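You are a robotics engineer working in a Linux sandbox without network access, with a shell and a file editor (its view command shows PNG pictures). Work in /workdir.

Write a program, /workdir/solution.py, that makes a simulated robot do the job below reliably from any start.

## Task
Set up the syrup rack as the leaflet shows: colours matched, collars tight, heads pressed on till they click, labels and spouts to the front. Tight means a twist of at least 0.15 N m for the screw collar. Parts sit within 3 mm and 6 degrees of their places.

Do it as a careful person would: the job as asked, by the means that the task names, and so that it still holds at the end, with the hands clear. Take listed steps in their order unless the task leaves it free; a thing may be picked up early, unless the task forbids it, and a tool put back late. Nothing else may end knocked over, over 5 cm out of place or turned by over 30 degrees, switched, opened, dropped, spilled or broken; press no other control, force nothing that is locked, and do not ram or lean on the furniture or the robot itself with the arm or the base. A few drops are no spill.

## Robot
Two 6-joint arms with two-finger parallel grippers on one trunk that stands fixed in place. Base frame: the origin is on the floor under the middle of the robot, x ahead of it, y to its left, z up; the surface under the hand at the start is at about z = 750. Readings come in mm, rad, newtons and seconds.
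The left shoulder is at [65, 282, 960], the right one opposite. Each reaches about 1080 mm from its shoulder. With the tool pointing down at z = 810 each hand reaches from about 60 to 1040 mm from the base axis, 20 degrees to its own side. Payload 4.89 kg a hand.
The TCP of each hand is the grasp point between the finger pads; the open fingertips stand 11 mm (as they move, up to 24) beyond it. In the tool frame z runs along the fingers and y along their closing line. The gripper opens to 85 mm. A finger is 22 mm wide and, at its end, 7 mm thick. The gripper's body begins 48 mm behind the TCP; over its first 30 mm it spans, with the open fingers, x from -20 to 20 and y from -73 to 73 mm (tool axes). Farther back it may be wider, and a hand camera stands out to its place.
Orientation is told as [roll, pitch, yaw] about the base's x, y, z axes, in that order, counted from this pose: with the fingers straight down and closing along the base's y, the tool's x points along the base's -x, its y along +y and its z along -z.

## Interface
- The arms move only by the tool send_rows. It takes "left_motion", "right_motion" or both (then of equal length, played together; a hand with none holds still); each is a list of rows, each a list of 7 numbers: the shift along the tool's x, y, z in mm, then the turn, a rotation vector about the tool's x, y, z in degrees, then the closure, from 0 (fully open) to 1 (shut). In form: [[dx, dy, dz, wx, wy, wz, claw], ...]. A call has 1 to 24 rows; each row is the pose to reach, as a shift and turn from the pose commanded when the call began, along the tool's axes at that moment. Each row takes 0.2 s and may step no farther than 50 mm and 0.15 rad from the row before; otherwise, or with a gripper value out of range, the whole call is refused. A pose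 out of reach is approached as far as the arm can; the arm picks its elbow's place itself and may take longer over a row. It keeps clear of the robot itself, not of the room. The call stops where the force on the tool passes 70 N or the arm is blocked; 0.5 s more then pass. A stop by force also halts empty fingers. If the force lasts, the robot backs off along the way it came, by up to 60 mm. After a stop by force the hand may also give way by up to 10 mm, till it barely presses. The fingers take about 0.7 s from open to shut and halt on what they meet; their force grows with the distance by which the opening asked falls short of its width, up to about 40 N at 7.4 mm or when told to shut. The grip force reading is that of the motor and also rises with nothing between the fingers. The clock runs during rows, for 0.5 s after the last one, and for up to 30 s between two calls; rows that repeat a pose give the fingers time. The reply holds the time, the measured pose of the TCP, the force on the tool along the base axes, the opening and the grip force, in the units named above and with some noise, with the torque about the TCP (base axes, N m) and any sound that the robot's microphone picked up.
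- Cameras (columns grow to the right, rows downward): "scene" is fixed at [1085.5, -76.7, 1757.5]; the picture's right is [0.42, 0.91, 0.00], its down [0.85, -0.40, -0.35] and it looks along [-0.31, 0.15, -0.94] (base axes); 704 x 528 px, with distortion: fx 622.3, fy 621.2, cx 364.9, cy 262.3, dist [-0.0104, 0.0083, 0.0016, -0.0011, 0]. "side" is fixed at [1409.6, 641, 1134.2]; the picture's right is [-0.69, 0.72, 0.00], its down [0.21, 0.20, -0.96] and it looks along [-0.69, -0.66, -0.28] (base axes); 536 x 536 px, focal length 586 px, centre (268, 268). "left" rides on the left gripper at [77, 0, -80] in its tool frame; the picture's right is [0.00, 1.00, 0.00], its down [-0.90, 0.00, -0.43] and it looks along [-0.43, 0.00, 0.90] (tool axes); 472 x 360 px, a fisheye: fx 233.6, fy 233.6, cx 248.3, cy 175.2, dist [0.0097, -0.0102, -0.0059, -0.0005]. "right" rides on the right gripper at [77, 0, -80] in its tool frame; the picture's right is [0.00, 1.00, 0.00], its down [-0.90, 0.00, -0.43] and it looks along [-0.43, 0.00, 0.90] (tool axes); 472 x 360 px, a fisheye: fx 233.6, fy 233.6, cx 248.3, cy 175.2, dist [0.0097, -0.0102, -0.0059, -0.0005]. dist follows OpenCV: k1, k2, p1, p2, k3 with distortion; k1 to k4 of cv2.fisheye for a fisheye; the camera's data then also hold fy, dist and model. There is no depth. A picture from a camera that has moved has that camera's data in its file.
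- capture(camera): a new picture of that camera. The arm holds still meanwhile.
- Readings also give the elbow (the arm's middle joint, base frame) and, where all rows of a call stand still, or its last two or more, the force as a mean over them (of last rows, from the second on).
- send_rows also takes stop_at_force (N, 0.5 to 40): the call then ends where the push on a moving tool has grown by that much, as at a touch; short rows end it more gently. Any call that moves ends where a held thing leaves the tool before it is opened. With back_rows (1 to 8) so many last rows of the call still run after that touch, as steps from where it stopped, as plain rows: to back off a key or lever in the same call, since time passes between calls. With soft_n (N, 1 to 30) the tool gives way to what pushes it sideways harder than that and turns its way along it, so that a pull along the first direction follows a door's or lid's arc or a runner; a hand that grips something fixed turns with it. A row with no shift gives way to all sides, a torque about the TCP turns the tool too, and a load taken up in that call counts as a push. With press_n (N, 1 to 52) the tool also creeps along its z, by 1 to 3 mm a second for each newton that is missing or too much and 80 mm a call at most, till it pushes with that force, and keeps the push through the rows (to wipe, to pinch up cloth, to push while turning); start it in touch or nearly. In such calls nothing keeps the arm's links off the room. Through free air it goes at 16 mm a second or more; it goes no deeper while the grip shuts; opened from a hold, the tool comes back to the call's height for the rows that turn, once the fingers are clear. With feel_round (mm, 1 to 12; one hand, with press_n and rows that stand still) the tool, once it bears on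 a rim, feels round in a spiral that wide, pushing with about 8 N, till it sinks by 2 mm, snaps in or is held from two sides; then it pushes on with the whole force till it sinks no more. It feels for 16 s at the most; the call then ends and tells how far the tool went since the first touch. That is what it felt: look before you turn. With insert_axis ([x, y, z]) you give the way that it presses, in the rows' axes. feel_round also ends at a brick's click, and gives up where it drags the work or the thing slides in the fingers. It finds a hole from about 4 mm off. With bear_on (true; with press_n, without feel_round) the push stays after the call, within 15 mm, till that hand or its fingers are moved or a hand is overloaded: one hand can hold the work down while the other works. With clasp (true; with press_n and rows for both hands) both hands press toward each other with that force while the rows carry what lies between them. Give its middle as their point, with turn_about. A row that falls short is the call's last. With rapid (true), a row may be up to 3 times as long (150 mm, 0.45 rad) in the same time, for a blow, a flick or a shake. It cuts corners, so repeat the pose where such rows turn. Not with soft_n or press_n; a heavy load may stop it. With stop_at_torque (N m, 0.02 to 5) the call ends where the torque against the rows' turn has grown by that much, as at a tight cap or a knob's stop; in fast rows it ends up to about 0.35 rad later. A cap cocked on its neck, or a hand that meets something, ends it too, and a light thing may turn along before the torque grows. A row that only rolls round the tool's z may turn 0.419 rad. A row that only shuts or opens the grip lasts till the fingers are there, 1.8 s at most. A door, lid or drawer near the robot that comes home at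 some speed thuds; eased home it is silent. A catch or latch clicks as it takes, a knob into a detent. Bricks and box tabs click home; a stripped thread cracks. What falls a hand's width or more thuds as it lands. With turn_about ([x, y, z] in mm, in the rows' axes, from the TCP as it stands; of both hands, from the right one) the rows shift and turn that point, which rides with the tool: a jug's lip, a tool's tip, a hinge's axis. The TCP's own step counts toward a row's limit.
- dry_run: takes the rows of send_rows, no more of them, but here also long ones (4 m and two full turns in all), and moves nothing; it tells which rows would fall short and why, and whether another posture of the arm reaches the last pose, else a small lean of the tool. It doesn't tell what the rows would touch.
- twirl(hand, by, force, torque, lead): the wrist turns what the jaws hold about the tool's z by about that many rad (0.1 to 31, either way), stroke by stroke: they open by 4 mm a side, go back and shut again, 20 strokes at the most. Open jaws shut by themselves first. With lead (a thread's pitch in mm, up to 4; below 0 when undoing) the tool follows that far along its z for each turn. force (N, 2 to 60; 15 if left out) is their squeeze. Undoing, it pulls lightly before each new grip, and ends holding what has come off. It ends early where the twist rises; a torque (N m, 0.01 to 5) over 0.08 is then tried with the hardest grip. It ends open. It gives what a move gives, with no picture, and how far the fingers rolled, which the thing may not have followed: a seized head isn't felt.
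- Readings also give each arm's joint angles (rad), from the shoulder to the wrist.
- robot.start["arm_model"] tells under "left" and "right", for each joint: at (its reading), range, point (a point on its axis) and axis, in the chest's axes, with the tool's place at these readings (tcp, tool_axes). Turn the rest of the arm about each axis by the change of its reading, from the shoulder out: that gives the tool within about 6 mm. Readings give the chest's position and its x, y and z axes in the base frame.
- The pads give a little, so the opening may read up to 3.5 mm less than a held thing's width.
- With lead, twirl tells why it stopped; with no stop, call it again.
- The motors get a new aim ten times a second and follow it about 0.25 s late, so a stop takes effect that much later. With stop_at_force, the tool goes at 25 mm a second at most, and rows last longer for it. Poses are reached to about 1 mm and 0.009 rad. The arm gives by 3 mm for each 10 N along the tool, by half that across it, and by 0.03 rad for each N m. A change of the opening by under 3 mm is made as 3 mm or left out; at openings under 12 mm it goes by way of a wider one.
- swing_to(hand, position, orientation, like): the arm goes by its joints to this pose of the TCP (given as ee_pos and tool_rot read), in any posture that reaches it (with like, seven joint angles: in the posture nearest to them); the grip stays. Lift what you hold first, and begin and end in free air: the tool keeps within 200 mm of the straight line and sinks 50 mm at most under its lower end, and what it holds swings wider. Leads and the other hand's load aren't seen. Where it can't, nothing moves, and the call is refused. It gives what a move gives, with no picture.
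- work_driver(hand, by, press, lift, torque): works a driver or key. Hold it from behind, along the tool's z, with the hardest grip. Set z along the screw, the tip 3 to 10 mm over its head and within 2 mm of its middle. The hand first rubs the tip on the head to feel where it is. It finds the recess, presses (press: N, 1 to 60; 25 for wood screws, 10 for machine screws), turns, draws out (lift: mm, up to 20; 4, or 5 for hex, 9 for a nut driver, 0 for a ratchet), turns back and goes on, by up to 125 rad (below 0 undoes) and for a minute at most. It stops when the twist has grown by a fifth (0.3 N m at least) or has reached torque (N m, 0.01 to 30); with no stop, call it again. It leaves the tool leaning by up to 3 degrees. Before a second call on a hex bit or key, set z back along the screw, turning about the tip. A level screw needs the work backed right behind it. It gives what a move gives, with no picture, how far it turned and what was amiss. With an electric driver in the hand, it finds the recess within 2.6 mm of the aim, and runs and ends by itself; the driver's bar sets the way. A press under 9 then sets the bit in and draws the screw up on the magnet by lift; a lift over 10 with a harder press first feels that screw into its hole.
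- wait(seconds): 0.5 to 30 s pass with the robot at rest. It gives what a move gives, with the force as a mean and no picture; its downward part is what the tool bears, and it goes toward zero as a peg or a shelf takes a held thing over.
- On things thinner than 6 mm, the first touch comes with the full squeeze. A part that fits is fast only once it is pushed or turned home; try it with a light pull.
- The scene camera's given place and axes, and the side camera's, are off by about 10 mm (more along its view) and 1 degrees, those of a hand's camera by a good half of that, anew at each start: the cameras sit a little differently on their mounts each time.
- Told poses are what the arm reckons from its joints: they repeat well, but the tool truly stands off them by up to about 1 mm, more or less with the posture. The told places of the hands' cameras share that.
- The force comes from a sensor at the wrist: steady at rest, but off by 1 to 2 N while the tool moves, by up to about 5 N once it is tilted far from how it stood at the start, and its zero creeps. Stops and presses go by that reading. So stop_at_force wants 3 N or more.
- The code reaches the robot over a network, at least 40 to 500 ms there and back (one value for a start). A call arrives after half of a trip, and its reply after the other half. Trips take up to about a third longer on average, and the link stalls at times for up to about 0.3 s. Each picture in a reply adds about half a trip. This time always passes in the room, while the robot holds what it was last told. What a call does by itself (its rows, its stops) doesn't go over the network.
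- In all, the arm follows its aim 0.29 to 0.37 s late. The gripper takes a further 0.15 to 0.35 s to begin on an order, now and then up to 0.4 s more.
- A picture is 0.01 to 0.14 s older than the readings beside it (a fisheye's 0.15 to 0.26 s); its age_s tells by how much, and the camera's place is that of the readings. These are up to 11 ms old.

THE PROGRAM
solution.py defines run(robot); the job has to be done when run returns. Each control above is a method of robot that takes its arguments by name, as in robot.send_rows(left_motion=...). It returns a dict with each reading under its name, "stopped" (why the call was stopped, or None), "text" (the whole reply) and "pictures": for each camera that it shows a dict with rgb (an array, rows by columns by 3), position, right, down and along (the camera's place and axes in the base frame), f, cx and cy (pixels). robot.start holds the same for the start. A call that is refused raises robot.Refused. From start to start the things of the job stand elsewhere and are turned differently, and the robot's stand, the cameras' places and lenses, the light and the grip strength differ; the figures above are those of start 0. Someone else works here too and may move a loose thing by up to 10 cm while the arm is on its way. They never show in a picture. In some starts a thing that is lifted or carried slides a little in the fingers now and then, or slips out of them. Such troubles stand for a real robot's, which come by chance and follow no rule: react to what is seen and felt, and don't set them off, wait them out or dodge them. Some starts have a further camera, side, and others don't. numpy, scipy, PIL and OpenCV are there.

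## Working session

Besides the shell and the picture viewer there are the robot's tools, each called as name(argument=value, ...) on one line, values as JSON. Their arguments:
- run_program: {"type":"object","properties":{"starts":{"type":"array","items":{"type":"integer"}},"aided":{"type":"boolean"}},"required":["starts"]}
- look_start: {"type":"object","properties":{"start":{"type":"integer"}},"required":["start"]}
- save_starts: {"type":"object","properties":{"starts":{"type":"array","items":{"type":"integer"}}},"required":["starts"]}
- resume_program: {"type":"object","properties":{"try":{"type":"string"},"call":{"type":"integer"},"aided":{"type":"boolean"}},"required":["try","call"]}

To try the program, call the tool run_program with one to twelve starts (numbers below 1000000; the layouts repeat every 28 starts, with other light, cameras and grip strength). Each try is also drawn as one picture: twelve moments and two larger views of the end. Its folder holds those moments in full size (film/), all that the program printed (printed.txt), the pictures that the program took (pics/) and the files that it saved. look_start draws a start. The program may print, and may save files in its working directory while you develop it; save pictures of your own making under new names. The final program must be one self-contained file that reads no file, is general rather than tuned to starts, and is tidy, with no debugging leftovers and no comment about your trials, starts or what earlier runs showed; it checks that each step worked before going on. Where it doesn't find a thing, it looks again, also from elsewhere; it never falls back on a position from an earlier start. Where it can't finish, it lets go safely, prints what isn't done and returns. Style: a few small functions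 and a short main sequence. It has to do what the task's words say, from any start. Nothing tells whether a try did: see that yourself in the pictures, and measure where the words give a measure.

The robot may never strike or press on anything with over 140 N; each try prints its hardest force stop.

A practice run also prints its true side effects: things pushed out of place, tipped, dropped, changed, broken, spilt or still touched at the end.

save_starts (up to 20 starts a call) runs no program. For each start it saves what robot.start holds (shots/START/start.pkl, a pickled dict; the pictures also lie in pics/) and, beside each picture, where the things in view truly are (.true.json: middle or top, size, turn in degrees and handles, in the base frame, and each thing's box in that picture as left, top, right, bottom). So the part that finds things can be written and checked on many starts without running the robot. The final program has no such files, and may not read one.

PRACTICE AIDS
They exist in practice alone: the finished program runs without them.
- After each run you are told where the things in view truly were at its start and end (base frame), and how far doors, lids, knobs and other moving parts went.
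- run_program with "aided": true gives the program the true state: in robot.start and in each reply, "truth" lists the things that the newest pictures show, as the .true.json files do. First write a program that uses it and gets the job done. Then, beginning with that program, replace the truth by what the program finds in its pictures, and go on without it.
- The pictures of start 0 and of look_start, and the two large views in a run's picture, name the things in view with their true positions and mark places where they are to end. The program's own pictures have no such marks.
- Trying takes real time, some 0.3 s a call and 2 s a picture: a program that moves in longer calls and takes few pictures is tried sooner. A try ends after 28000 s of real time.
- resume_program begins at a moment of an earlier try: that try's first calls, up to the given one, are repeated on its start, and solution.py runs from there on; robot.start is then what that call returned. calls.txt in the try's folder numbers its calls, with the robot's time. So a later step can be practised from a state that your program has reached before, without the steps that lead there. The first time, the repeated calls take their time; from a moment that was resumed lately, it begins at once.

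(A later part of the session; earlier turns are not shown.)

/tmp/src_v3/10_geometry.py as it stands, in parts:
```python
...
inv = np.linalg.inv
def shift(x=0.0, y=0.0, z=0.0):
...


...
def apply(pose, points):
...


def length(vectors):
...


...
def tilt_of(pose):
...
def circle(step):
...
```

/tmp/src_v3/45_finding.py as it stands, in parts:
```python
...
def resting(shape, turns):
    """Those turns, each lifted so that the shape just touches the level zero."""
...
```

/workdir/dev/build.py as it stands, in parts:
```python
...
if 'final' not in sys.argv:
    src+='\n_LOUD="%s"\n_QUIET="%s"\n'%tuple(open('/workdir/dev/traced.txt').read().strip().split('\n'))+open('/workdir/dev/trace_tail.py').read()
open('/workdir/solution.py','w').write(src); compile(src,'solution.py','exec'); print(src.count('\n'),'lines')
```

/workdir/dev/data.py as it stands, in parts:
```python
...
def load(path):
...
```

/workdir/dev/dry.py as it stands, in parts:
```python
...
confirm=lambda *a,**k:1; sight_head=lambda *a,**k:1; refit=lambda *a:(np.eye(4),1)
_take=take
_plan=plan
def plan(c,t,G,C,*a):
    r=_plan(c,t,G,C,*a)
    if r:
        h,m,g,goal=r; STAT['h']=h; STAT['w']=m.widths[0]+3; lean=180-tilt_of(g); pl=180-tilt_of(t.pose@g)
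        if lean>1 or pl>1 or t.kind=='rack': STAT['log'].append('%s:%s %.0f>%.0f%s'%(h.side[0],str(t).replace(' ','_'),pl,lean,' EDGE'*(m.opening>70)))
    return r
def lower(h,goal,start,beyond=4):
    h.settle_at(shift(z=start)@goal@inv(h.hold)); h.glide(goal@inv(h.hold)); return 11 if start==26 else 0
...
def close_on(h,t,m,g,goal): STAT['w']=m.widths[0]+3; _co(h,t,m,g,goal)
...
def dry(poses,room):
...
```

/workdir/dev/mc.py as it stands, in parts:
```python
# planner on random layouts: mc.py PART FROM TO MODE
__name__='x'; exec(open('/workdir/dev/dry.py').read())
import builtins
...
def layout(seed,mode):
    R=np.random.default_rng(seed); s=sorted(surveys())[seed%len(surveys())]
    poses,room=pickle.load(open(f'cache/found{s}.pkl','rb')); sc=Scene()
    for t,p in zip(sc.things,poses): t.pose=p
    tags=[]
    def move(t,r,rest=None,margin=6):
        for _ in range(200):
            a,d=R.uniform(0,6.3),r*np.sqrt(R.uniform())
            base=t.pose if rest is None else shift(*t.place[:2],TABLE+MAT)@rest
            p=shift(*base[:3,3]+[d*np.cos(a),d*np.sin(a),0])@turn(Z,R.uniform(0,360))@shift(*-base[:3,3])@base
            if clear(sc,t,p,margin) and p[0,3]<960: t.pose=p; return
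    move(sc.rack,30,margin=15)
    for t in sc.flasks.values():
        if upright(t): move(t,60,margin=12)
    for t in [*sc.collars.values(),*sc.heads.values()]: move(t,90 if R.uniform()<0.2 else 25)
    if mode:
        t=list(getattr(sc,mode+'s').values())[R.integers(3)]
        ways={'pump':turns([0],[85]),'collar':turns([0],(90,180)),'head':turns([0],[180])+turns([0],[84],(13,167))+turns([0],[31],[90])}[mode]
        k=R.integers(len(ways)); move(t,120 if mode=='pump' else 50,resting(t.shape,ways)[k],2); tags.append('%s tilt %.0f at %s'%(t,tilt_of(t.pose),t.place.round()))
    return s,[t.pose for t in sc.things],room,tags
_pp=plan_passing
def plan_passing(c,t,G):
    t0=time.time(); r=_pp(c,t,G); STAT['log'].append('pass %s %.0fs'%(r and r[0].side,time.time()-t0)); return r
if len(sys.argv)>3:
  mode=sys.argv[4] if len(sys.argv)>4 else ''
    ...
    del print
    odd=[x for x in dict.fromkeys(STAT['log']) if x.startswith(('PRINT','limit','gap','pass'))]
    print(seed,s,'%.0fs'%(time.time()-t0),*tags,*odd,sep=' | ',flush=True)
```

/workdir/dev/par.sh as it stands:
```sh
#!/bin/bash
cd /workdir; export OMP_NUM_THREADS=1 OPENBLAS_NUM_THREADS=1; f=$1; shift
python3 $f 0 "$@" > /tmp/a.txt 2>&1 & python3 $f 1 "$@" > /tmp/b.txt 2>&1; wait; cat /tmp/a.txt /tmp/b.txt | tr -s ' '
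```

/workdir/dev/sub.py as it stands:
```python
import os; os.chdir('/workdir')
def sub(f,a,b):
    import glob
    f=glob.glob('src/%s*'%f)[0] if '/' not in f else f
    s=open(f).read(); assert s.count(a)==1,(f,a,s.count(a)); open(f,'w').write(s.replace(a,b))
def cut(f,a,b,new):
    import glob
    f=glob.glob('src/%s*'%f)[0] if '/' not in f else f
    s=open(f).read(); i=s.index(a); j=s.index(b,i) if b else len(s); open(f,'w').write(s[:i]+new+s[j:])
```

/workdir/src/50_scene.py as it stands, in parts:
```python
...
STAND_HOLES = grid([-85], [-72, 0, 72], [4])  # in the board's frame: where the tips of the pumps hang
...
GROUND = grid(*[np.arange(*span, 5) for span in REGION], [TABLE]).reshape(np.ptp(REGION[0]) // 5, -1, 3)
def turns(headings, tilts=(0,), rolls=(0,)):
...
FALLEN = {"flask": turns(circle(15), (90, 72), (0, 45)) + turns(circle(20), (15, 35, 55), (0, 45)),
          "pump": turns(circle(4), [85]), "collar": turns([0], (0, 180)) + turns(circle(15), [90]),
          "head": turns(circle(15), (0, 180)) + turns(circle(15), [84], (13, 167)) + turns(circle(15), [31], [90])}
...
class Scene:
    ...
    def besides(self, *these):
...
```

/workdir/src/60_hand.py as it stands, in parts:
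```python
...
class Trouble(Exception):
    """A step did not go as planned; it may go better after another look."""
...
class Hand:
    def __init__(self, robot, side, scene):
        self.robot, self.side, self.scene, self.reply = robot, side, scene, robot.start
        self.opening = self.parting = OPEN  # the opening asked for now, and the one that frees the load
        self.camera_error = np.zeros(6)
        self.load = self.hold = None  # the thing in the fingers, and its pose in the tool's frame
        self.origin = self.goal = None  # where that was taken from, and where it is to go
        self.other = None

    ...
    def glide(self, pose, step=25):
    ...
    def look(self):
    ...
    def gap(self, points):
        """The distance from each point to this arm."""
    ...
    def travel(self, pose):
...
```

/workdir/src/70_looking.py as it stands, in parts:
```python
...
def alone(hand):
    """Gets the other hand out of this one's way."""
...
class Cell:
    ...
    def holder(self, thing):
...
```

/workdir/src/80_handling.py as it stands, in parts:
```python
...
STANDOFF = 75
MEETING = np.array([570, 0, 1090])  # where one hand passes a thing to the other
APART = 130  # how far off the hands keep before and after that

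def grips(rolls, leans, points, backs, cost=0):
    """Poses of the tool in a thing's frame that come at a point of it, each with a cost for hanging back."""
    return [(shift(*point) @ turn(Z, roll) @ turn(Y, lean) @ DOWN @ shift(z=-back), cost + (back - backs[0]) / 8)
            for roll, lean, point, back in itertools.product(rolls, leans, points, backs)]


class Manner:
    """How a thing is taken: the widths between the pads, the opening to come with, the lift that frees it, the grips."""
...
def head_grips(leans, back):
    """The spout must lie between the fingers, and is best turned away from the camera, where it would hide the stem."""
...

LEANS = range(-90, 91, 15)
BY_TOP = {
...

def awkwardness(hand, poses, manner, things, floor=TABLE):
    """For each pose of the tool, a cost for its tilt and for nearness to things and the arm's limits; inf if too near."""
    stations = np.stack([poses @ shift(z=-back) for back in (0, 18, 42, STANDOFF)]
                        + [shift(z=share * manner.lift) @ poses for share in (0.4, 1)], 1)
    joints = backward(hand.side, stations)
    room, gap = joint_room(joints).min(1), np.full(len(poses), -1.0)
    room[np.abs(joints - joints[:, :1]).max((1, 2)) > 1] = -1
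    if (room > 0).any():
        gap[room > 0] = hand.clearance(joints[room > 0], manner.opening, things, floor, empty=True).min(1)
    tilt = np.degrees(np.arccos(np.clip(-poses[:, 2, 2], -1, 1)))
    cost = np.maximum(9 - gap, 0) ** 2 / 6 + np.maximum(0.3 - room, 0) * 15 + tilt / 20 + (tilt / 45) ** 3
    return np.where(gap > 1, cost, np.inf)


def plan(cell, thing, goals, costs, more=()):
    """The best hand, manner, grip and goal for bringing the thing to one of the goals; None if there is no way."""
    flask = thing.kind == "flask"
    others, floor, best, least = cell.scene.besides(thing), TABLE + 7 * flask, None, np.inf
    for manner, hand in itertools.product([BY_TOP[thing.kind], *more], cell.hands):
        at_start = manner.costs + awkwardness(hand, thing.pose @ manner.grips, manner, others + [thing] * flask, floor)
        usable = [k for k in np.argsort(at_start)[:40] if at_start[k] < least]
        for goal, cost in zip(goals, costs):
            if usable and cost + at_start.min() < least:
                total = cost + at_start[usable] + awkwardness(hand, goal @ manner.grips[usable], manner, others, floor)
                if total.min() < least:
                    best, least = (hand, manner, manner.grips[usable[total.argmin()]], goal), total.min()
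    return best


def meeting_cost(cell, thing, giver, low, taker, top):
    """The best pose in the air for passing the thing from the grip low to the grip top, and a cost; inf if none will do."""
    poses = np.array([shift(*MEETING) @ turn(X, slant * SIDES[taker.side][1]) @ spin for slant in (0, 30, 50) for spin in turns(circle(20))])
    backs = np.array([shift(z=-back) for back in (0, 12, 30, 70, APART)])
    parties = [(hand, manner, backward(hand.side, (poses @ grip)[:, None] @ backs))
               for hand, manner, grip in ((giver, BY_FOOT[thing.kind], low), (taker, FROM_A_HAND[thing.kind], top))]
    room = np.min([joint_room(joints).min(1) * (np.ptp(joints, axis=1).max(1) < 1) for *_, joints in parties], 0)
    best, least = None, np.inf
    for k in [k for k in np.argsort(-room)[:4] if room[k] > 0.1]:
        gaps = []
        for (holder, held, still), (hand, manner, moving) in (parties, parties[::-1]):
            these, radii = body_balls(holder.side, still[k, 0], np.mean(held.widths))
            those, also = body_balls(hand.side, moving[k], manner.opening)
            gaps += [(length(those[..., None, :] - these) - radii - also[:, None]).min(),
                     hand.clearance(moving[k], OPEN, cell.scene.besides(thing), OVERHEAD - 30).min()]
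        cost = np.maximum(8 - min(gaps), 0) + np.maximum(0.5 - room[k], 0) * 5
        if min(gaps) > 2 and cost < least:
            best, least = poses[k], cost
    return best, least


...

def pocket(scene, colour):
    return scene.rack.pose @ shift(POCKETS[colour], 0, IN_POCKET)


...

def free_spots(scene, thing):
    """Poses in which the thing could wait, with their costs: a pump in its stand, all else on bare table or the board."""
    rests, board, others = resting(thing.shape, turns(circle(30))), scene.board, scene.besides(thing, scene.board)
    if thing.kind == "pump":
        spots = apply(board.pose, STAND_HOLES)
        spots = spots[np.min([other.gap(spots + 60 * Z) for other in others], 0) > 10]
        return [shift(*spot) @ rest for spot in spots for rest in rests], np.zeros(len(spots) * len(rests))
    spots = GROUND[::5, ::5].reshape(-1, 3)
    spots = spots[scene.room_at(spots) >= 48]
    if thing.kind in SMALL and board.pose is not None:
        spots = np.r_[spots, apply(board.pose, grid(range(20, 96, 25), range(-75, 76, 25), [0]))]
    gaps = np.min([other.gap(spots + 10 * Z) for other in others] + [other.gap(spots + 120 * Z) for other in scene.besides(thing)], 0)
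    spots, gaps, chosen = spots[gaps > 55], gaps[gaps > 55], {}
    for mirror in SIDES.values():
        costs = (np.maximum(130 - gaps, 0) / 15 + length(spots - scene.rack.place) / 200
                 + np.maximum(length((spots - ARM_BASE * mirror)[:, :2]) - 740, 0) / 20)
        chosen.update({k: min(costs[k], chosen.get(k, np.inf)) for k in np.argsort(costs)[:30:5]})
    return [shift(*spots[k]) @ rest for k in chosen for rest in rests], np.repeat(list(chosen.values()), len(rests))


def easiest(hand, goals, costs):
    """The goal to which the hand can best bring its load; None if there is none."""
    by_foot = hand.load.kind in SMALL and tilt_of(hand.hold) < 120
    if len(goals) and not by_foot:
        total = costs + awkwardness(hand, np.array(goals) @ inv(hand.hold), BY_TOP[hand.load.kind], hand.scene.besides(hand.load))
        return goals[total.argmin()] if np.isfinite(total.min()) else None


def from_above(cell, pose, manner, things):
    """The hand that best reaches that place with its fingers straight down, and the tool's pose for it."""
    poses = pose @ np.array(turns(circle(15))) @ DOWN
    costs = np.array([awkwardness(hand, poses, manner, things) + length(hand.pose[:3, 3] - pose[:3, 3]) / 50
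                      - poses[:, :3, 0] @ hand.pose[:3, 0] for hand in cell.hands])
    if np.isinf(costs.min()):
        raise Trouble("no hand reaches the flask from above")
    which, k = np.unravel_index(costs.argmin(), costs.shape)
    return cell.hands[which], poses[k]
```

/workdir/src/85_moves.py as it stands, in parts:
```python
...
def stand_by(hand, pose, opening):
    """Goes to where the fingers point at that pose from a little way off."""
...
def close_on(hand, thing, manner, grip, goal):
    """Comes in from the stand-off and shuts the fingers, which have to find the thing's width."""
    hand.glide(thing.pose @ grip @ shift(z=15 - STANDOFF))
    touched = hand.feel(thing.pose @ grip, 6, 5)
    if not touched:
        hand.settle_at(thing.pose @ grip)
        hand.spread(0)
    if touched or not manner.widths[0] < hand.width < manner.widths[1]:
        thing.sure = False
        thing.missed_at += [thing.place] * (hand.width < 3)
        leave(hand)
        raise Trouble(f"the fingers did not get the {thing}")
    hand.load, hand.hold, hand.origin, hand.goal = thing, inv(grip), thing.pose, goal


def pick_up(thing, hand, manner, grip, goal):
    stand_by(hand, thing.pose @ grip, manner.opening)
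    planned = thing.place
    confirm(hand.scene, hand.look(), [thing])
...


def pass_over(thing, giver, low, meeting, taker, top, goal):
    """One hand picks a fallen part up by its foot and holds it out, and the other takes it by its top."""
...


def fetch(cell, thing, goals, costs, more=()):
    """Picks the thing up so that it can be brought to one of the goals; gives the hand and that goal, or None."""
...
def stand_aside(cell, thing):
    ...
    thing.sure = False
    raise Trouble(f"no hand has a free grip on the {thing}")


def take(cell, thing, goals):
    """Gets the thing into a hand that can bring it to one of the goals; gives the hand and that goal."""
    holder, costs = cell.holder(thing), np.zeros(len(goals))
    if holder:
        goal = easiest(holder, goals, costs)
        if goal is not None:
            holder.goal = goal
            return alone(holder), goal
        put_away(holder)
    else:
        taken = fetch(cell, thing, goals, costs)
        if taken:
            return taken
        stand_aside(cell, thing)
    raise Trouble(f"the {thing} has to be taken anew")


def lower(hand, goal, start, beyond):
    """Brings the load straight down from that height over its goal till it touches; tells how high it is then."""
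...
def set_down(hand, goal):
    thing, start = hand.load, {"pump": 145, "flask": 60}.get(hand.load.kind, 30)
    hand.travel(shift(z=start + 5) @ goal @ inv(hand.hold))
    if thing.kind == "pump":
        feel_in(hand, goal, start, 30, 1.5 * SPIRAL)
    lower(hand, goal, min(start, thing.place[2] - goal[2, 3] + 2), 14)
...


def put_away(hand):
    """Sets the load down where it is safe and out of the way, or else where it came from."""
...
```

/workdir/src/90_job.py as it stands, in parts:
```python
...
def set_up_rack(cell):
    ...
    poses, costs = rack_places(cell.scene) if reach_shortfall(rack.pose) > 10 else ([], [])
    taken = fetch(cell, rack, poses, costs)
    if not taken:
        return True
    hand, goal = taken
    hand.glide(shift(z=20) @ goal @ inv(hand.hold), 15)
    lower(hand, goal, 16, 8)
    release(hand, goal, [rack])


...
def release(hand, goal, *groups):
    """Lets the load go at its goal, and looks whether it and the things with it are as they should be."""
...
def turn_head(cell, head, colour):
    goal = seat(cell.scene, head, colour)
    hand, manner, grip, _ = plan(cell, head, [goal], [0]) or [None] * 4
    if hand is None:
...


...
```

```bash
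cd /workdir && cp -r src backups/src_v3b && cat > /tmp/e.py <<'E'
exec(open('/workdir/dev/sub.py').read())
cut('80','MEETING = ','\n\ndef grips','')
cut('80','LEANS = range','def awkwardness','''def both_ways(*leans):
    return [sign * lean for lean in leans for sign in (1, -1)]


LEANS = range(-90, 91, 15)
BY_TOP = {
    "flask": Manner((46, 54), 68, 45, grips(circle(90), LEANS, (32 * Z, 8 * Z), (0, 8, 15))),
    "pump": Manner((12, 20), 40, 135, grips(circle(15), range(-30, 31, 10), [-3 * Z], [22])
                   + grips(circle(15), both_ways(45, 60, 75), [5 * Z], [18], 8)),
    "collar": Manner((31, 39), 54, 35, grips(circle(15), range(-20, 21, 10), [0 * Z], [17])),
    "head": Manner((21, 29), 46, 35, head_grips(range(-30, 31, 10), 19)),
    "rack": Manner((16, 24), 42, 20, grips((90, 270), range(-20, 21, 10), (-35 * X, 35 * X), [20])),
}
ANYHOW = {  # less exact grips, good enough to move a thing that has fallen over or is hemmed in
    "flask": [Manner((46, 68), 78, 45, grips([roll for roll in circle(15) if roll % 90], LEANS, np.outer((32, 8, -20), Z), (0, 8), 12))],
    "pump": [Manner((12, 20), 40, 40, grips(circle(15), both_ways(45, 65, 85, 105, 125), [-30 * Z], [19]))],
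    "collar": [Manner((31, 39), 54, 30, grips(circle(15), both_ways(30, 45, 60, 90, 120), [4 * Z], [18]))],
    "head": [Manner((21, 29), 46, 30, head_grips(both_ways(45, 60), 17)),
             Manner((47, 57), 66, 30, grips(both_ways(13, 167), range(-120, 121, 15), [4 * Z - 14 * Y], [19], 3))],
}


''')
cut('80','def meeting_cost','def pocket(','')
cut('80','def free_spots(','    spots = GROUND','''def free_spots(scene, thing, attitude=np.eye(4)):
    """Poses in which the thing could wait, with their costs: on bare table or the board, an upright pump in its stand."""
    rests = resting(thing.shape, turns(circle(30)) @ attitude)
    board, others = scene.board, scene.besides(thing, scene.board)
    if thing.kind == "pump" and tilt_of(attitude) == 0:
        spots = apply(board.pose, STAND_HOLES)
        spots = spots[np.min([other.gap(spots + 60 * Z) for other in others], 0) > 10]
        return [shift(*spot) @ rest for spot in spots for rest in rests], np.zeros(len(spots) * len(rests))
''')
cut('80','def easiest','def from_above','''def easiest(hand, goals, costs):
    """The goal to which the hand can best bring its load; None if there is none."""
    if len(goals):
        total = costs + awkwardness(hand, np.array(goals) @ inv(hand.hold), hand.manner, hand.scene.besides(hand.load))
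        return goals[total.argmin()] if np.isfinite(total.min()) else None


''')
cut('85','def pick_up(','def take(','''def fetch(cell, thing, goals, costs, manners):
    """Picks the thing up so that it can be brought to one of the goals; gives the hand, or None if there is no way."""
    chosen, planned = plan(cell, thing, goals, costs, manners), thing.place
    if chosen:
        hand, manner, grip, goal = chosen
        stand_by(hand, thing.pose @ grip, manner.opening)
        confirm(hand.scene, hand.look(), [thing])
        if length(planned - thing.place) > 6:
            raise Trouble(f"the {thing} has shifted")
        close_on(hand, thing, manner, grip, goal)
        hand.glide(shift(z=manner.lift) @ hand.pose, 15)
        return hand


def stand_aside(cell, thing):
    """Stands the thing upright on a free spot; failing that it moves it there as it lies, or else a neighbour."""
    loose = [other for other in cell.scene.things if other.kind in ANYHOW and other.sure and not other.home
             and length(other.place - thing.place) < 200]
    for each in sorted(loose, key=lambda other: length(other.place - thing.place)):
        for attitude in [np.eye(4)] * (each.kind != "pump") + [shift(*-each.place) @ each.pose] * (tilt_of(each.pose) > 75):
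            hand = fetch(cell, each, *free_spots(cell.scene, each, attitude), [BY_TOP[each.kind], *ANYHOW[each.kind]])
            if hand:
                return set_down(hand, hand.goal)
    thing.sure = False
    raise Trouble(f"no hand has a free grip on the {thing}")


''')
cut('85','def take(','def lower(','''def take(cell, thing, goals):
    """Gets the thing into a hand that can bring it to one of the goals; gives the hand and that goal."""
    hand, costs, manner = cell.holder(thing), np.zeros(len(goals)), BY_TOP[thing.kind]
    if hand:
        goal = easiest(hand, goals, costs)
        if goal is not None and hand.manner is manner:
            hand.goal = goal
            return alone(hand), goal
        put_away(hand)
    else:
        hand = fetch(cell, thing, goals, costs, [manner])
        if hand:
            return hand, hand.goal
        stand_aside(cell, thing)
    raise Trouble(f"the {thing} has to be taken anew")


''')
sub('85','hand.load, hand.hold, hand.origin, hand.goal = thing, inv(grip), thing.pose, goal','hand.load, hand.hold, hand.manner, hand.origin, hand.goal = thing, inv(grip), manner, thing.pose, goal')
sub('60','''        self.load = self.hold = None  # the thing in the fingers, and its pose in the tool's frame''','''        self.load = self.hold = self.manner = None  # the thing in the fingers, its pose in the tool's frame, how it is held''')
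sub('80','def plan(cell, thing, goals, costs, more=()):','def plan(cell, thing, goals, costs, manners):')
sub('80','itertools.product([BY_TOP[thing.kind], *more], cell.hands)','itertools.product(manners, cell.hands)')
sub('85','''    thing, start = hand.load, {"pump": 145, "flask": 60}.get(hand.load.kind, 30)
    hand.travel(shift(z=start + 5) @ goal @ inv(hand.hold))
    if thing.kind == "pump":
''','''    thing, in_stand = hand.load, hand.load.kind == "pump" and tilt_of(goal) < 10
    start = 145 if in_stand else 60 if thing.kind == "flask" else 30
    hand.travel(shift(z=start + 5) @ goal @ inv(hand.hold))
    if in_stand:
''')
sub('90','''    taken = fetch(cell, rack, poses, costs)
    if not taken:
        return True
    hand, goal = taken
    hand.glide(shift(z=20) @ goal @ inv(hand.hold), 15)
    lower(hand, goal, 16, 8)
    release(hand, goal, [rack])''','''    hand = fetch(cell, rack, poses, costs, [BY_TOP["rack"]])
    if not hand:
        return True
    hand.glide(shift(z=20) @ hand.goal @ inv(hand.hold), 15)
    lower(hand, hand.goal, 16, 8)
    release(hand, hand.goal, [rack])''')
sub('90','plan(cell, head, [goal], [0]) or','plan(cell, head, [goal], [0], [BY_TOP["head"]]) or')
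sub('50','"collar": turns([0], (0, 180)) + turns','"collar": turns([0]) + turns')
cut('dev/mc.py','_pp=plan_passing','if len(sys.argv)>3','')
sub('dev/mc.py',"turns([0],(90,180))","turns([0],[90])")
sub('dev/mc.py',"turns([0],[180])+turns([0],[84],(13,167))+turns([0],[31],[90])","turns([0],[84],(13,167))")
sub('dev/mc.py',"x.startswith(('PRINT','limit','gap','pass'))","x.startswith(('PRINT','limit','gap')) or (mode and mode in x)")
sub('dev/dry.py',"' EDGE'*(m.opening>70)","' ANY'*(m is not BY_TOP[t.kind])+' LYING'*int(tilt_of(goal)>10)")
sub('dev/dry.py',"_take=take\n","")
sub('dev/traced.txt'," pass_over","")
sub('dev/traced.txt'," plan_passing","")
E
python3 /tmp/e.py; (for m in head collar pump; do dev/par.sh dev/mc.py 200 224 $m; done) > /tmp/mc1.txt 2>&1; sed -e 's/PRINT //g; s/ | Not done.*/ FAIL/; s/no hand has a free grip on/NOGRIP/; s/| the [a-z ]* has to be taken anew//g' /tmp/mc1.txt | cut -c1-170
```

```text
200 | 0 | 0s | green head tilt 84 at [828. 222. 768.] | CRASH attitude in [np.eye(4)] * (each.kind != "pump") + [shift(*-each.place) @ each.pose] * (tilt_of(each.pose) > 
 ~~~~~~~~~~~~~~~~~~~~~~~~~~~~~~~~~~^~~~~~~~~~~~~~~~~~~~~~~~~~~
TypeError: can't multiply sequence by non-int of type 'numpy.bool'

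202 | 2 | 7s | green head tilt 84 at [751. 397. 768.] | CRASH attitude in [np.eye(4)] * (each.kind != "pump") + [shift(*-each.place) @ each.pose] * (tilt_of(each.pose) > 
 ~~~~~~~~~~~~~~~~~~~~~~~~~~~~~~~~~~^~~~~~~~~~~~~~~~~~~~~~~~~~~
TypeError: can't multiply sequence by non-int of type 'numpy.bool'

204 | 4 | 5s | orange head tilt 84 at [749. 59. 768.] | l:cream_head 10>10 | CRASH attitude in [np.eye(4)] * (each.kind != "pump") + [shift(*-each.place) @ each.pose] * (
 ~~~~~~~~~~~~~~~~~~~~~~~~~~~~~~~~~~^~~~~~~~~~~~~~~~~~~~~~~~~~~
TypeError: can't multiply sequence by non-int of type 'numpy.bool'

206 | 6 | 7s | orange head tilt 84 at [695. 45. 768.] | l:cream_head 10>10 | CRASH attitude in [np.eye(4)] * (each.kind != "pump") + [shift(*-each.place) @ each.pose] * (
 ~~~~~~~~~~~~~~~~~~~~~~~~~~~~~~~~~~^~~~~~~~~~~~~~~~~~~~~~~~~~~
TypeError: can't multiply sequence by non-int of type 'numpy.bool'

208 | 8 | 7s | green head tilt 84 at [713. 301. 768.] | CRASH attitude in [np.eye(4)] * (each.kind != "pump") + [shift(*-each.place) @ each.pose] * (tilt_of(each.pose) > 
 ~~~~~~~~~~~~~~~~~~~~~~~~~~~~~~~~~~^~~~~~~~~~~~~~~~~~~~~~~~~~~
TypeError: can't multiply sequence by non-int of type 'numpy.bool'

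210 | 10 | 0s | orange head tilt 84 at [882. 273. 768.] | CRASH attitude in [np.eye(4)] * (each.kind != "pump") + [shift(*-each.place) @ each.pose] * (tilt_of(each.pose) 
 ~~~~~~~~~~~~~~~~~~~~~~~~~~~~~~~~~~^~~~~~~~~~~~~~~~~~~~~~~~~~~
TypeError: can't multiply sequence by non-int of type 'numpy.bool'

212 | 12 | 0s | green head tilt 84 at [746. 286. 768.] | CRASH attitude in [np.eye(4)] * (each.kind != "pump") + [shift(*-each.place) @ each.pose] * (tilt_of(each.pose) >
 ~~~~~~~~~~~~~~~~~~~~~~~~~~~~~~~~~~^~~~~~~~~~~~~~~~~~~~~~~~~~~
TypeError: can't multiply sequence by non-int of type 'numpy.bool'

214 | 14 | 0s | cream head tilt 84 at [672. 405. 768.] | CRASH attitude in [np.eye(4)] * (each.kind != "pump") + [shift(*-each.place) @ each.pose] * (tilt_of(each.pose) >
 ~~~~~~~~~~~~~~~~~~~~~~~~~~~~~~~~~~^~~~~~~~~~~~~~~~~~~~~~~~~~~
TypeError: can't multiply sequence by non-int of type 'numpy.bool'

216 | 16 | 7s | orange head tilt 84 at [674. 178. 768.] | l:cream_head 10>10 | CRASH attitude in [np.eye(4)] * (each.kind != "pump") + [shift(*-each.place) @ each.pose] *
 ~~~~~~~~~~~~~~~~~~~~~~~~~~~~~~~~~~^~~~~~~~~~~~~~~~~~~~~~~~~~~
TypeError: can't multiply sequence by non-int of type 'numpy.bool'

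218 | 20 | 5s | cream head tilt 84 at [715. 268. 768.] | CRASH attitude in [np.eye(4)] * (each.kind != "pump") + [shift(*-each.place) @ each.pose] * (tilt_of(each.pose) >
 ~~~~~~~~~~~~~~~~~~~~~~~~~~~~~~~~~~^~~~~~~~~~~~~~~~~~~~~~~~~~~
TypeError: can't multiply sequence by non-int of type 'numpy.bool'

220 | 22 | 0s | cream head tilt 84 at [855. 442. 768.] | CRASH attitude in [np.eye(4)] * (each.kind != "pump") + [shift(*-each.place) @ each.pose] * (tilt_of(each.pose) >
 ~~~~~~~~~~~~~~~~~~~~~~~~~~~~~~~~~~^~~~~~~~~~~~~~~~~~~~~~~~~~~
TypeError: can't multiply sequence by non-int of type 'numpy.bool'

222 | 25 | 0s | cream head tilt 84 at [719. 263. 768.] | CRASH attitude in [np.eye(4)] * (each.kind != "pump") + [shift(*-each.place) @ each.pose] * (tilt_of(each.pose) >
 ~~~~~~~~~~~~~~~~~~~~~~~~~~~~~~~~~~^~~~~~~~~~~~~~~~~~~~~~~~~~~
TypeError: can't multiply sequence by non-int of type 'numpy.bool'

201 | 1 | 0s | orange head tilt 84 at [720. 190. 768.] | CRASH attitude in [np.eye(4)] * (each.kind != "pump") + [shift(*-each.place) @ each.pose] * (tilt_of(each.pose) >
 ~~~~~~~~~~~~~~~~~~~~~~~~~~~~~~~~~~^~~~~~~~~~~~~~~~~~~~~~~~~~~
TypeError: can't multiply sequence by non-int of type 'numpy.bool'

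203 | 3 | 0s | orange head tilt 84 at [811. 60. 768.] | CRASH attitude in [np.eye(4)] * (each.kind != "pump") + [shift(*-each.place) @ each.pose] * (tilt_of(each.pose) > 
 ~~~~~~~~~~~~~~~~~~~~~~~~~~~~~~~~~~^~~~~~~~~~~~~~~~~~~~~~~~~~~
TypeError: can't multiply sequence by non-int of type 'numpy.bool'

205 | 5 | 7s | green head tilt 84 at [738. 231. 768.] | l:cream_head 30>30 | CRASH attitude in [np.eye(4)] * (each.kind != "pump") + [shift(*-each.place) @ each.pose] * (
 ~~~~~~~~~~~~~~~~~~~~~~~~~~~~~~~~~~^~~~~~~~~~~~~~~~~~~~~~~~~~~
TypeError: can't multiply sequence by non-int of type 'numpy.bool'

207 | 7 | 0s | green head tilt 84 at [734. 421. 768.] | CRASH attitude in [np.eye(4)] * (each.kind != "pump") + [shift(*-each.place) @ each.pose] * (tilt_of(each.pose) > 
 ~~~~~~~~~~~~~~~~~~~~~~~~~~~~~~~~~~^~~~~~~~~~~~~~~~~~~~~~~~~~~
TypeError: can't multiply sequence by non-int of type 'numpy.bool'

209 | 9 | 4s | cream head tilt 84 at [717. 335. 768.] | CRASH attitude in [np.eye(4)] * (each.kind != "pump") + [shift(*-each.place) @ each.pose] * (tilt_of(each.pose) > 
 ~~~~~~~~~~~~~~~~~~~~~~~~~~~~~~~~~~^~~~~~~~~~~~~~~~~~~~~~~~~~~
TypeError: can't multiply sequence by non-int of type 'numpy.bool'

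211 | 11 | 0s | orange head tilt 84 at [745. 107. 768.] | CRASH attitude in [np.eye(4)] * (each.kind != "pump") + [shift(*-each.place) @ each.pose] * (tilt_of(each.pose) 
 ~~~~~~~~~~~~~~~~~~~~~~~~~~~~~~~~~~^~~~~~~~~~~~~~~~~~~~~~~~~~~
TypeError: can't multiply sequence by non-int of type 'numpy.bool'

213 | 13 | 7s | green head tilt 84 at [727. 242. 768.] | l:cream_head 30>30 | l:orange_head 20>20 | CRASH attitude in [np.eye(4)] * (each.kind != "pump") + [shift(*-each.
 ~~~~~~~~~~~~~~~~~~~~~~~~~~~~~~~~~~^~~~~~~~~~~~~~~~~~~~~~~~~~~
TypeError: can't multiply sequence by non-int of type 'numpy.bool'

215 | 15 | 0s | cream head tilt 84 at [682. 319. 768.] | CRASH attitude in [np.eye(4)] * (each.kind != "pump") + [shift(*-each.place) @ each.pose] * (tilt_of(each.pose) >
 ~~~~~~~~~~~~~~~~~~~~~~~~~~~~~~~~~~^~~~~~~~~~~~~~~~~~~~~~~~~~~
TypeError: can't multiply sequence by non-int of type 'numpy.bool'

217 | 19 | 0s | green head tilt 84 at [674. 302. 768.] | CRASH attitude in [np.eye(4)] * (each.kind != "pump") + [shift(*-each.place) @ each.pose] * (tilt_of(each.pose) >
 ~~~~~~~~~~~~~~~~~~~~~~~~~~~~~~~~~~^~~~~~~~~~~~~~~~~~~~~~~~~~~
TypeError: can't multiply sequence by non-int of type 'numpy.bool'

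219 | 21 | 0s | orange head tilt 84 at [790. 111. 768.] | CRASH attitude in [np.eye(4)] * (each.kind != "pump") + [shift(*-each.place) @ each.pose] * (tilt_of(each.pose) 
 ~~~~~~~~~~~~~~~~~~~~~~~~~~~~~~~~~~^~~~~~~~~~~~~~~~~~~~~~~~~~~
TypeError: can't multiply sequence by non-int of type 'numpy.bool'

221 | 23 | 0s | cream head tilt 84 at [791. 266. 768.] | CRASH attitude in [np.eye(4)] * (each.kind != "pump") + [shift(*-each.place) @ each.pose] * (tilt_of(each.pose) >
 ~~~~~~~~~~~~~~~~~~~~~~~~~~~~~~~~~~^~~~~~~~~~~~~~~~~~~~~~~~~~~
TypeError: can't multiply sequence by non-int of type 'numpy.bool'

223 | 26 | 0s | green head tilt 84 at [750. 243. 768.] | CRASH attitude in [np.eye(4)] * (each.kind != "pump") + [shift(*-each.place) @ each.pose] * (tilt_of(each.pose) >
 ~~~~~~~~~~~~~~~~~~~~~~~~~~~~~~~~~~^~~~~~~~~~~~~~~~~~~~~~~~~~~
TypeError: can't multiply sequence by non-int of type 'numpy.bool'

200 | 0 | 0s | collar tilt 90 at [891. 179. 773.] | CRASH attitude in [np.eye(4)] * (each.kind != "pump") + [shift(*-each.place) @ each.pose] * (tilt_of(each.pose) > 75):
 ~~~~~~~~~~~~~~~~~~~~~~~~~~~~~~~~~~^~~~~~~~~~~~~~~~~~~~~~~~~~~
TypeError: can't multiply sequence by non-int of type 'numpy.bool'

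202 | 2 | 6s | collar tilt 90 at [820. 318. 773.] | CRASH attitude in [np.eye(4)] * (each.kind != "pump") + [shift(*-each.place) @ each.pose] * (tilt_of(each.pose) > 75):
 ~~~~~~~~~~~~~~~~~~~~~~~~~~~~~~~~~~^~~~~~~~~~~~~~~~~~~~~~~~~~~
TypeError: can't multiply sequence by non-int of type 'numpy.bool'

204 | 4 | 4s | collar tilt 90 at [798. -9. 773.] | CRASH attitude in [np.eye(4)] * (each.kind != "pump") + [shift(*-each.place) @ each.pose] * (tilt_of(each.pose) > 75):
 ~~~~~~~~~~~~~~~~~~~~~~~~~~~~~~~~~~^~~~~~~~~~~~~~~~~~~~~~~~~~~
TypeError: can't multiply sequence by non-int of type 'numpy.bool'

206 | 6 | 5s | collar tilt 90 at [786. 182. 773.] | CRASH attitude in [np.eye(4)] * (each.kind != "pump") + [shift(*-each.place) @ each.pose] * (tilt_of(each.pose) > 75):
 ~~~~~~~~~~~~~~~~~~~~~~~~~~~~~~~~~~^~~~~~~~~~~~~~~~~~~~~~~~~~~
TypeError: can't multiply sequence by non-int of type 'numpy.bool'

208 | 8 | 5s | collar tilt 90 at [792. 238. 773.] | CRASH attitude in [np.eye(4)] * (each.kind != "pump") + [shift(*-each.place) @ each.pose] * (tilt_of(each.pose) > 75):
 ~~~~~~~~~~~~~~~~~~~~~~~~~~~~~~~~~~^~~~~~~~~~~~~~~~~~~~~~~~~~~
TypeError: can't multiply sequence by non-int of type 'numpy.bool'

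210 | 10 | 0s | collar tilt 90 at [934. 260. 773.] | CRASH attitude in [np.eye(4)] * (each.kind != "pump") + [shift(*-each.place) @ each.pose] * (tilt_of(each.pose) > 75)
 ~~~~~~~~~~~~~~~~~~~~~~~~~~~~~~~~~~^~~~~~~~~~~~~~~~~~~~~~~~~~~
TypeError: can't multiply sequence by non-int of type 'numpy.bool'

212 | 12 | 0s | collar tilt 90 at [799. 331. 773.] | CRASH attitude in [np.eye(4)] * (each.kind != "pump") + [shift(*-each.place) @ each.pose] * (tilt_of(each.pose) > 75)
 ~~~~~~~~~~~~~~~~~~~~~~~~~~~~~~~~~~^~~~~~~~~~~~~~~~~~~~~~~~~~~
TypeError: can't multiply sequence by non-int of type 'numpy.bool'

214 | 14 | 0s | collar tilt 90 at [746. 435. 773.] | CRASH attitude in [np.eye(4)] * (each.kind != "pump") + [shift(*-each.place) @ each.pose] * (tilt_of(each.pose) > 75)
 ~~~~~~~~~~~~~~~~~~~~~~~~~~~~~~~~~~^~~~~~~~~~~~~~~~~~~~~~~~~~~
TypeError: can't multiply sequence by non-int of type 'numpy.bool'

216 | 16 | 5s | collar tilt 90 at [784. 314. 773.] | CRASH attitude in [np.eye(4)] * (each.kind != "pump") + [shift(*-each.place) @ each.pose] * (tilt_of(each.pose) > 75)
 ~~~~~~~~~~~~~~~~~~~~~~~~~~~~~~~~~~^~~~~~~~~~~~~~~~~~~~~~~~~~~
TypeError: can't multiply sequence by non-int of type 'numpy.bool'

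218 | 20 | 4s | collar tilt 90 at [793. 185. 773.] | CRASH attitude in [np.eye(4)] * (each.kind != "pump") + [shift(*-each.place) @ each.pose] * (tilt_of(each.pose) > 75)
 ~~~~~~~~~~~~~~~~~~~~~~~~~~~~~~~~~~^~~~~~~~~~~~~~~~~~~~~~~~~~~
TypeError: can't multiply sequence by non-int of type 'numpy.bool'

220 | 22 | 0s | collar tilt 90 at [932. 320. 773.] | CRASH attitude in [np.eye(4)] * (each.kind != "pump") + [shift(*-each.place) @ each.pose] * (tilt_of(each.pose) > 75)
 ~~~~~~~~~~~~~~~~~~~~~~~~~~~~~~~~~~^~~~~~~~~~~~~~~~~~~~~~~~~~~
TypeError: can't multiply sequence by non-int of type 'numpy.bool'

222 | 25 | 0s | collar tilt 90 at [836. 300. 773.] | CRASH attitude in [np.eye(4)] * (each.kind != "pump") + [shift(*-each.place) @ each.pose] * (tilt_of(each.pose) > 75)
 ~~~~~~~~~~~~~~~~~~~~~~~~~~~~~~~~~~^~~~~~~~~~~~~~~~~~~~~~~~~~~
TypeError: can't multiply sequence by non-int of type 'numpy.bool'

201 | 1 | 0s | collar tilt 90 at [774. 373. 773.] | CRASH attitude in [np.eye(4)] * (each.kind != "pump") + [shift(*-each.place) @ each.pose] * (tilt_of(each.pose) > 75):
 ~~~~~~~~~~~~~~~~~~~~~~~~~~~~~~~~~~^~~~~~~~~~~~~~~~~~~~~~~~~~~
TypeError: can't multiply sequence by non-int of type 'numpy.bool'

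203 | 3 | 0s | collar tilt 90 at [952. 270. 773.] | CRASH attitude in [np.eye(4)] * (each.kind != "pump") + [shift(*-each.place) @ each.pose] * (tilt_of(each.pose) > 75):
 ~~~~~~~~~~~~~~~~~~~~~~~~~~~~~~~~~~^~~~~~~~~~~~~~~~~~~~~~~~~~~
TypeError: can't multiply sequence by non-int of type 'numpy.bool'

205 | 5 | 6s | collar tilt 90 at [843. 120. 773.] | CRASH attitude in [np.eye(4)] * (each.kind != "pump") + [shift(*-each.place) @ each.pose] * (tilt_of(each.pose) > 75):
 ~~~~~~~~~~~~~~~~~~~~~~~~~~~~~~~~~~^~~~~~~~~~~~~~~~~~~~~~~~~~~
TypeError: can't multiply sequence by non-int of type 'numpy.bool'

207 | 7 | 0s | collar tilt 90 at [831. 318. 773.] | CRASH attitude in [np.eye(4)] * (each.kind != "pump") + [shift(*-each.place) @ each.pose] * (tilt_of(each.pose) > 75):
 ~~~~~~~~~~~~~~~~~~~~~~~~~~~~~~~~~~^~~~~~~~~~~~~~~~~~~~~~~~~~~
TypeError: can't multiply sequence by non-int of type 'numpy.bool'

209 | 9 | 3s | collar tilt 90 at [817. 282. 773.] | CRASH attitude in [np.eye(4)] * (each.kind != "pump") + [shift(*-each.place) @ each.pose] * (tilt_of(each.pose) > 75):
 ~~~~~~~~~~~~~~~~~~~~~~~~~~~~~~~~~~^~~~~~~~~~~~~~~~~~~~~~~~~~~
TypeError: can't multiply sequence by non-int of type 'numpy.bool'

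211 | 11 | 0s | collar tilt 90 at [814. 142. 773.] | CRASH attitude in [np.eye(4)] * (each.kind != "pump") + [shift(*-each.place) @ each.pose] * (tilt_of(each.pose) > 75)
 ~~~~~~~~~~~~~~~~~~~~~~~~~~~~~~~~~~^~~~~~~~~~~~~~~~~~~~~~~~~~~
TypeError: can't multiply sequence by non-int of type 'numpy.bool'

213 | 13 | 6s | collar tilt 90 at [786. 156. 773.] | CRASH attitude in [np.eye(4)] * (each.kind != "pump") + [shift(*-each.place) @ each.pose] * (tilt_of(each.pose) > 75)
 ~~~~~~~~~~~~~~~~~~~~~~~~~~~~~~~~~~^~~~~~~~~~~~~~~~~~~~~~~~~~~
TypeError: can't multiply sequence by non-int of type 'numpy.bool'

215 | 15 | 0s | collar tilt 90 at [793. 229. 773.] | CRASH attitude in [np.eye(4)] * (each.kind != "pump") + [shift(*-each.place) @ each.pose] * (tilt_of(each.pose) > 75)
 ~~~~~~~~~~~~~~~~~~~~~~~~~~~~~~~~~~^~~~~~~~~~~~~~~~~~~~~~~~~~~
TypeError: can't multiply sequence by non-int of type 'numpy.bool'

217 | 19 | 0s | collar tilt 90 at [895. 355. 773.] | CRASH attitude in [np.eye(4)] * (each.kind != "pump") + [shift(*-each.place) @ each.pose] * (tilt_of(each.pose) > 75)
 ~~~~~~~~~~~~~~~~~~~~~~~~~~~~~~~~~~^~~~~~~~~~~~~~~~~~~~~~~~~~~
TypeError: can't multiply sequence by non-int of type 'numpy.bool'

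219 | 21 | 0s | collar tilt 90 at [868. 120. 773.] | CRASH attitude in [np.eye(4)] * (each.kind != "pump") + [shift(*-each.place) @ each.pose] * (tilt_of(each.pose) > 75)
 ~~~~~~~~~~~~~~~~~~~~~~~~~~~~~~~~~~^~~~~~~~~~~~~~~~~~~~~~~~~~~
TypeError: can't multiply sequence by non-int of type 'numpy.bool'

221 | 23 | 0s | collar tilt 90 at [875. 109. 773.] | CRASH attitude in [np.eye(4)] * (each.kind != "pump") + [shift(*-each.place) @ each.pose] * (tilt_of(each.pose) > 75)
 ~~~~~~~~~~~~~~~~~~~~~~~~~~~~~~~~~~^~~~~~~~~~~~~~~~~~~~~~~~~~~
TypeError: can't multiply sequence by non-int of type 'numpy.bool'

223 | 26 | 0s | collar tilt 90 at [893. 229. 773.] | CRASH attitude in [np.eye(4)] * (each.kind != "pump") + [shift(*-each.place) @ each.pose] * (tilt_of(each.pose) > 75)
 ~~~~~~~~~~~~~~~~~~~~~~~~~~~~~~~~~~^~~~~~~~~~~~~~~~~~~~~~~~~~~
TypeError: can't multiply sequence by non-int of type 'numpy.bool'

200 | 0 | 0s | green pump tilt 85 at [782. 113. 770.] | CRASH attitude in [np.eye(4)] * (each.kind != "pump") + [shift(*-each.place) @ each.pose] * (tilt_of(each.pose) > 
 ~~~~~~~~~~~~~~~~~~~~~~~~~~~~~~~~~~^~~~~~~~~~~~~~~~~~~~~~~~~~~
TypeError: can't multiply sequence by non-int of type 'numpy.bool'

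202 | 2 | 4s | green pump tilt 85 at [557. 326. 770.] | CRASH attitude in [np.eye(4)] * (each.kind != "pump") + [shift(*-each.place) @ each.pose] * (tilt_of(each.pose) > 
 ~~~~~~~~~~~~~~~~~~~~~~~~~~~~~~~~~~^~~~~~~~~~~~~~~~~~~~~~~~~~~
TypeError: can't multiply sequence by non-int of type 'numpy.bool'

204 | 4 | 5s | orange pump tilt 85 at [617. 134. 770.] | l:orange_pump 40>45
206 | 6 | 3s | orange pump tilt 85 at [609. 126. 770.] | CRASH attitude in [np.eye(4)] * (each.kind != "pump") + [shift(*-each.place) @ each.pose] * (tilt_of(each.pose) >
 ~~~~~~~~~~~~~~~~~~~~~~~~~~~~~~~~~~^~~~~~~~~~~~~~~~~~~~~~~~~~~
TypeError: can't multiply sequence by non-int of type 'numpy.bool'

208 | 8 | 2s | green pump tilt 85 at [623. 198. 770.] | CRASH attitude in [np.eye(4)] * (each.kind != "pump") + [shift(*-each.place) @ each.pose] * (tilt_of(each.pose) > 
 ~~~~~~~~~~~~~~~~~~~~~~~~~~~~~~~~~~^~~~~~~~~~~~~~~~~~~~~~~~~~~
TypeError: can't multiply sequence by non-int of type 'numpy.bool'

210 | 10 | 0s | orange pump tilt 85 at [813. 480. 770.] | CRASH attitude in [np.eye(4)] * (each.kind != "pump") + [shift(*-each.place) @ each.pose] * (tilt_of(each.pose) 
 ~~~~~~~~~~~~~~~~~~~~~~~~~~~~~~~~~~^~~~~~~~~~~~~~~~~~~~~~~~~~~
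TypeError: can't multiply sequence by non-int of type 'numpy.bool'

212 | 12 | 0s | green pump tilt 85 at [716. 154. 770.] | CRASH attitude in [np.eye(4)] * (each.kind != "pump") + [shift(*-each.place) @ each.pose] * (tilt_of(each.pose) >
 ~~~~~~~~~~~~~~~~~~~~~~~~~~~~~~~~~~^~~~~~~~~~~~~~~~~~~~~~~~~~~
TypeError: can't multiply sequence by non-int of type 'numpy.bool'

214 | 14 | 0s | cream pump tilt 85 at [560. 354. 770.] | CRASH attitude in [np.eye(4)] * (each.kind != "pump") + [shift(*-each.place) @ each.pose] * (tilt_of(each.pose) >
 ~~~~~~~~~~~~~~~~~~~~~~~~~~~~~~~~~~^~~~~~~~~~~~~~~~~~~~~~~~~~~
TypeError: can't multiply sequence by non-int of type 'numpy.bool'

216 | 16 | 3s | orange pump tilt 85 at [711. 398. 770.] | CRASH attitude in [np.eye(4)] * (each.kind != "pump") + [shift(*-each.place) @ each.pose] * (tilt_of(each.pose) 
 ~~~~~~~~~~~~~~~~~~~~~~~~~~~~~~~~~~^~~~~~~~~~~~~~~~~~~~~~~~~~~
TypeError: can't multiply sequence by non-int of type 'numpy.bool'

218 | 20 | 6s | cream pump tilt 85 at [564. 245. 770.] | l:cream_pump 55>30
220 | 22 | 0s | cream pump tilt 85 at [760. 367. 770.] | CRASH attitude in [np.eye(4)] * (each.kind != "pump") + [shift(*-each.place) @ each.pose] * (tilt_of(each.pose) >
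 ~~~~~~~~~~~~~~~~~~~~~~~~~~~~~~~~~~^~~~~~~~~~~~~~~~~~~~~~~~~~~
TypeError: can't multiply sequence by non-int of type 'numpy.bool'

222 | 25 | 0s | cream pump tilt 85 at [558. 160. 770.] | CRASH attitude in [np.eye(4)] * (each.kind != "pump") + [shift(*-each.place) @ each.pose] * (tilt_of(each.pose) >
 ~~~~~~~~~~~~~~~~~~~~~~~~~~~~~~~~~~^~~~~~~~~~~~~~~~~~~~~~~~~~~
TypeError: can't multiply sequence by non-int of type 'numpy.bool'

201 | 1 | 0s | orange pump tilt 85 at [545. 358. 770.] | CRASH attitude in [np.eye(4)] * (each.kind != "pump") + [shift(*-each.place) @ each.pose] * (tilt_of(each.pose) >
 ~~~~~~~~~~~~~~~~~~~~~~~~~~~~~~~~~~^~~~~~~~~~~~~~~~~~~~~~~~~~~
TypeError: can't multiply sequence by non-int of type 'numpy.bool'

203 | 3 | 0s | orange pump tilt 85 at [771. 195. 770.] | CRASH attitude in [np.eye(4)] * (each.kind != "pump") + [shift(*-each.place) @ each.pose] * (tilt_of(each.pose) >
 ~~~~~~~~~~~~~~~~~~~~~~~~~~~~~~~~~~^~~~~~~~~~~~~~~~~~~~~~~~~~~
TypeError: can't multiply sequence by non-int of type 'numpy.bool'

205 | 5 | 7s | green pump tilt 85 at [702. 99. 770.] | r:cream_pump 10>10 | l:green_pump 29>60
207 | 7 | 0s | green pump tilt 85 at [749. 320. 770.] | CRASH attitude in [np.eye(4)] * (each.kind != "pump") + [shift(*-each.place) @ each.pose] * (tilt_of(each.pose) > 
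 ~~~~~~~~~~~~~~~~~~~~~~~~~~~~~~~~~~^~~~~~~~~~~~~~~~~~~~~~~~~~~
TypeError: can't multiply sequence by non-int of type 'numpy.bool'

209 | 9 | 1s | cream pump tilt 85 at [645. 291. 770.] | CRASH attitude in [np.eye(4)] * (each.kind != "pump") + [shift(*-each.place) @ each.pose] * (tilt_of(each.pose) > 
 ~~~~~~~~~~~~~~~~~~~~~~~~~~~~~~~~~~^~~~~~~~~~~~~~~~~~~~~~~~~~~
TypeError: can't multiply sequence by non-int of type 'numpy.bool'

211 | 11 | 0s | orange pump tilt 85 at [664. 214. 770.] | CRASH attitude in [np.eye(4)] * (each.kind != "pump") + [shift(*-each.place) @ each.pose] * (tilt_of(each.pose) 
 ~~~~~~~~~~~~~~~~~~~~~~~~~~~~~~~~~~^~~~~~~~~~~~~~~~~~~~~~~~~~~
TypeError: can't multiply sequence by non-int of type 'numpy.bool'

213 | 13 | 4s | green pump tilt 85 at [669. 289. 770.] | CRASH attitude in [np.eye(4)] * (each.kind != "pump") + [shift(*-each.place) @ each.pose] * (tilt_of(each.pose) >
 ~~~~~~~~~~~~~~~~~~~~~~~~~~~~~~~~~~^~~~~~~~~~~~~~~~~~~~~~~~~~~
TypeError: can't multiply sequence by non-int of type 'numpy.bool'

215 | 15 | 0s | cream pump tilt 85 at [586. 231. 770.] | CRASH attitude in [np.eye(4)] * (each.kind != "pump") + [shift(*-each.place) @ each.pose] * (tilt_of(each.pose) >
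 ~~~~~~~~~~~~~~~~~~~~~~~~~~~~~~~~~~^~~~~~~~~~~~~~~~~~~~~~~~~~~
TypeError: can't multiply sequence by non-int of type 'numpy.bool'

217 | 19 | 0s | green pump tilt 85 at [664. 294. 770.] | CRASH attitude in [np.eye(4)] * (each.kind != "pump") + [shift(*-each.place) @ each.pose] * (tilt_of(each.pose) >
 ~~~~~~~~~~~~~~~~~~~~~~~~~~~~~~~~~~^~~~~~~~~~~~~~~~~~~~~~~~~~~
TypeError: can't multiply sequence by non-int of type 'numpy.bool'

219 | 21 | 0s | orange pump tilt 85 at [677. 299. 770.] | CRASH attitude in [np.eye(4)] * (each.kind != "pump") + [shift(*-each.place) @ each.pose] * (tilt_of(each.pose) 
 ~~~~~~~~~~~~~~~~~~~~~~~~~~~~~~~~~~^~~~~~~~~~~~~~~~~~~~~~~~~~~
TypeError: can't multiply sequence by non-int of type 'numpy.bool'

221 | 23 | 0s | cream pump tilt 85 at [663. 143. 770.] | CRASH attitude in [np.eye(4)] * (each.kind != "pump") + [shift(*-each.place) @ each.pose] * (tilt_of(each.pose) >
 ~~~~~~~~~~~~~~~~~~~~~~~~~~~~~~~~~~^~~~~~~~~~~~~~~~~~~~~~~~~~~
TypeError: can't multiply sequence by non-int of type 'numpy.bool'

223 | 26 | 0s | green pump tilt 85 at [632. 221. 770.] | CRASH attitude in [np.eye(4)] * (each.kind != "pump") + [shift(*-each.place) @ each.pose] * (tilt_of(each.pose) >
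 ~~~~~~~~~~~~~~~~~~~~~~~~~~~~~~~~~~^~~~~~~~~~~~~~~~~~~~~~~~~~~
TypeError: can't multiply sequence by non-int of type 'numpy.bool'
```

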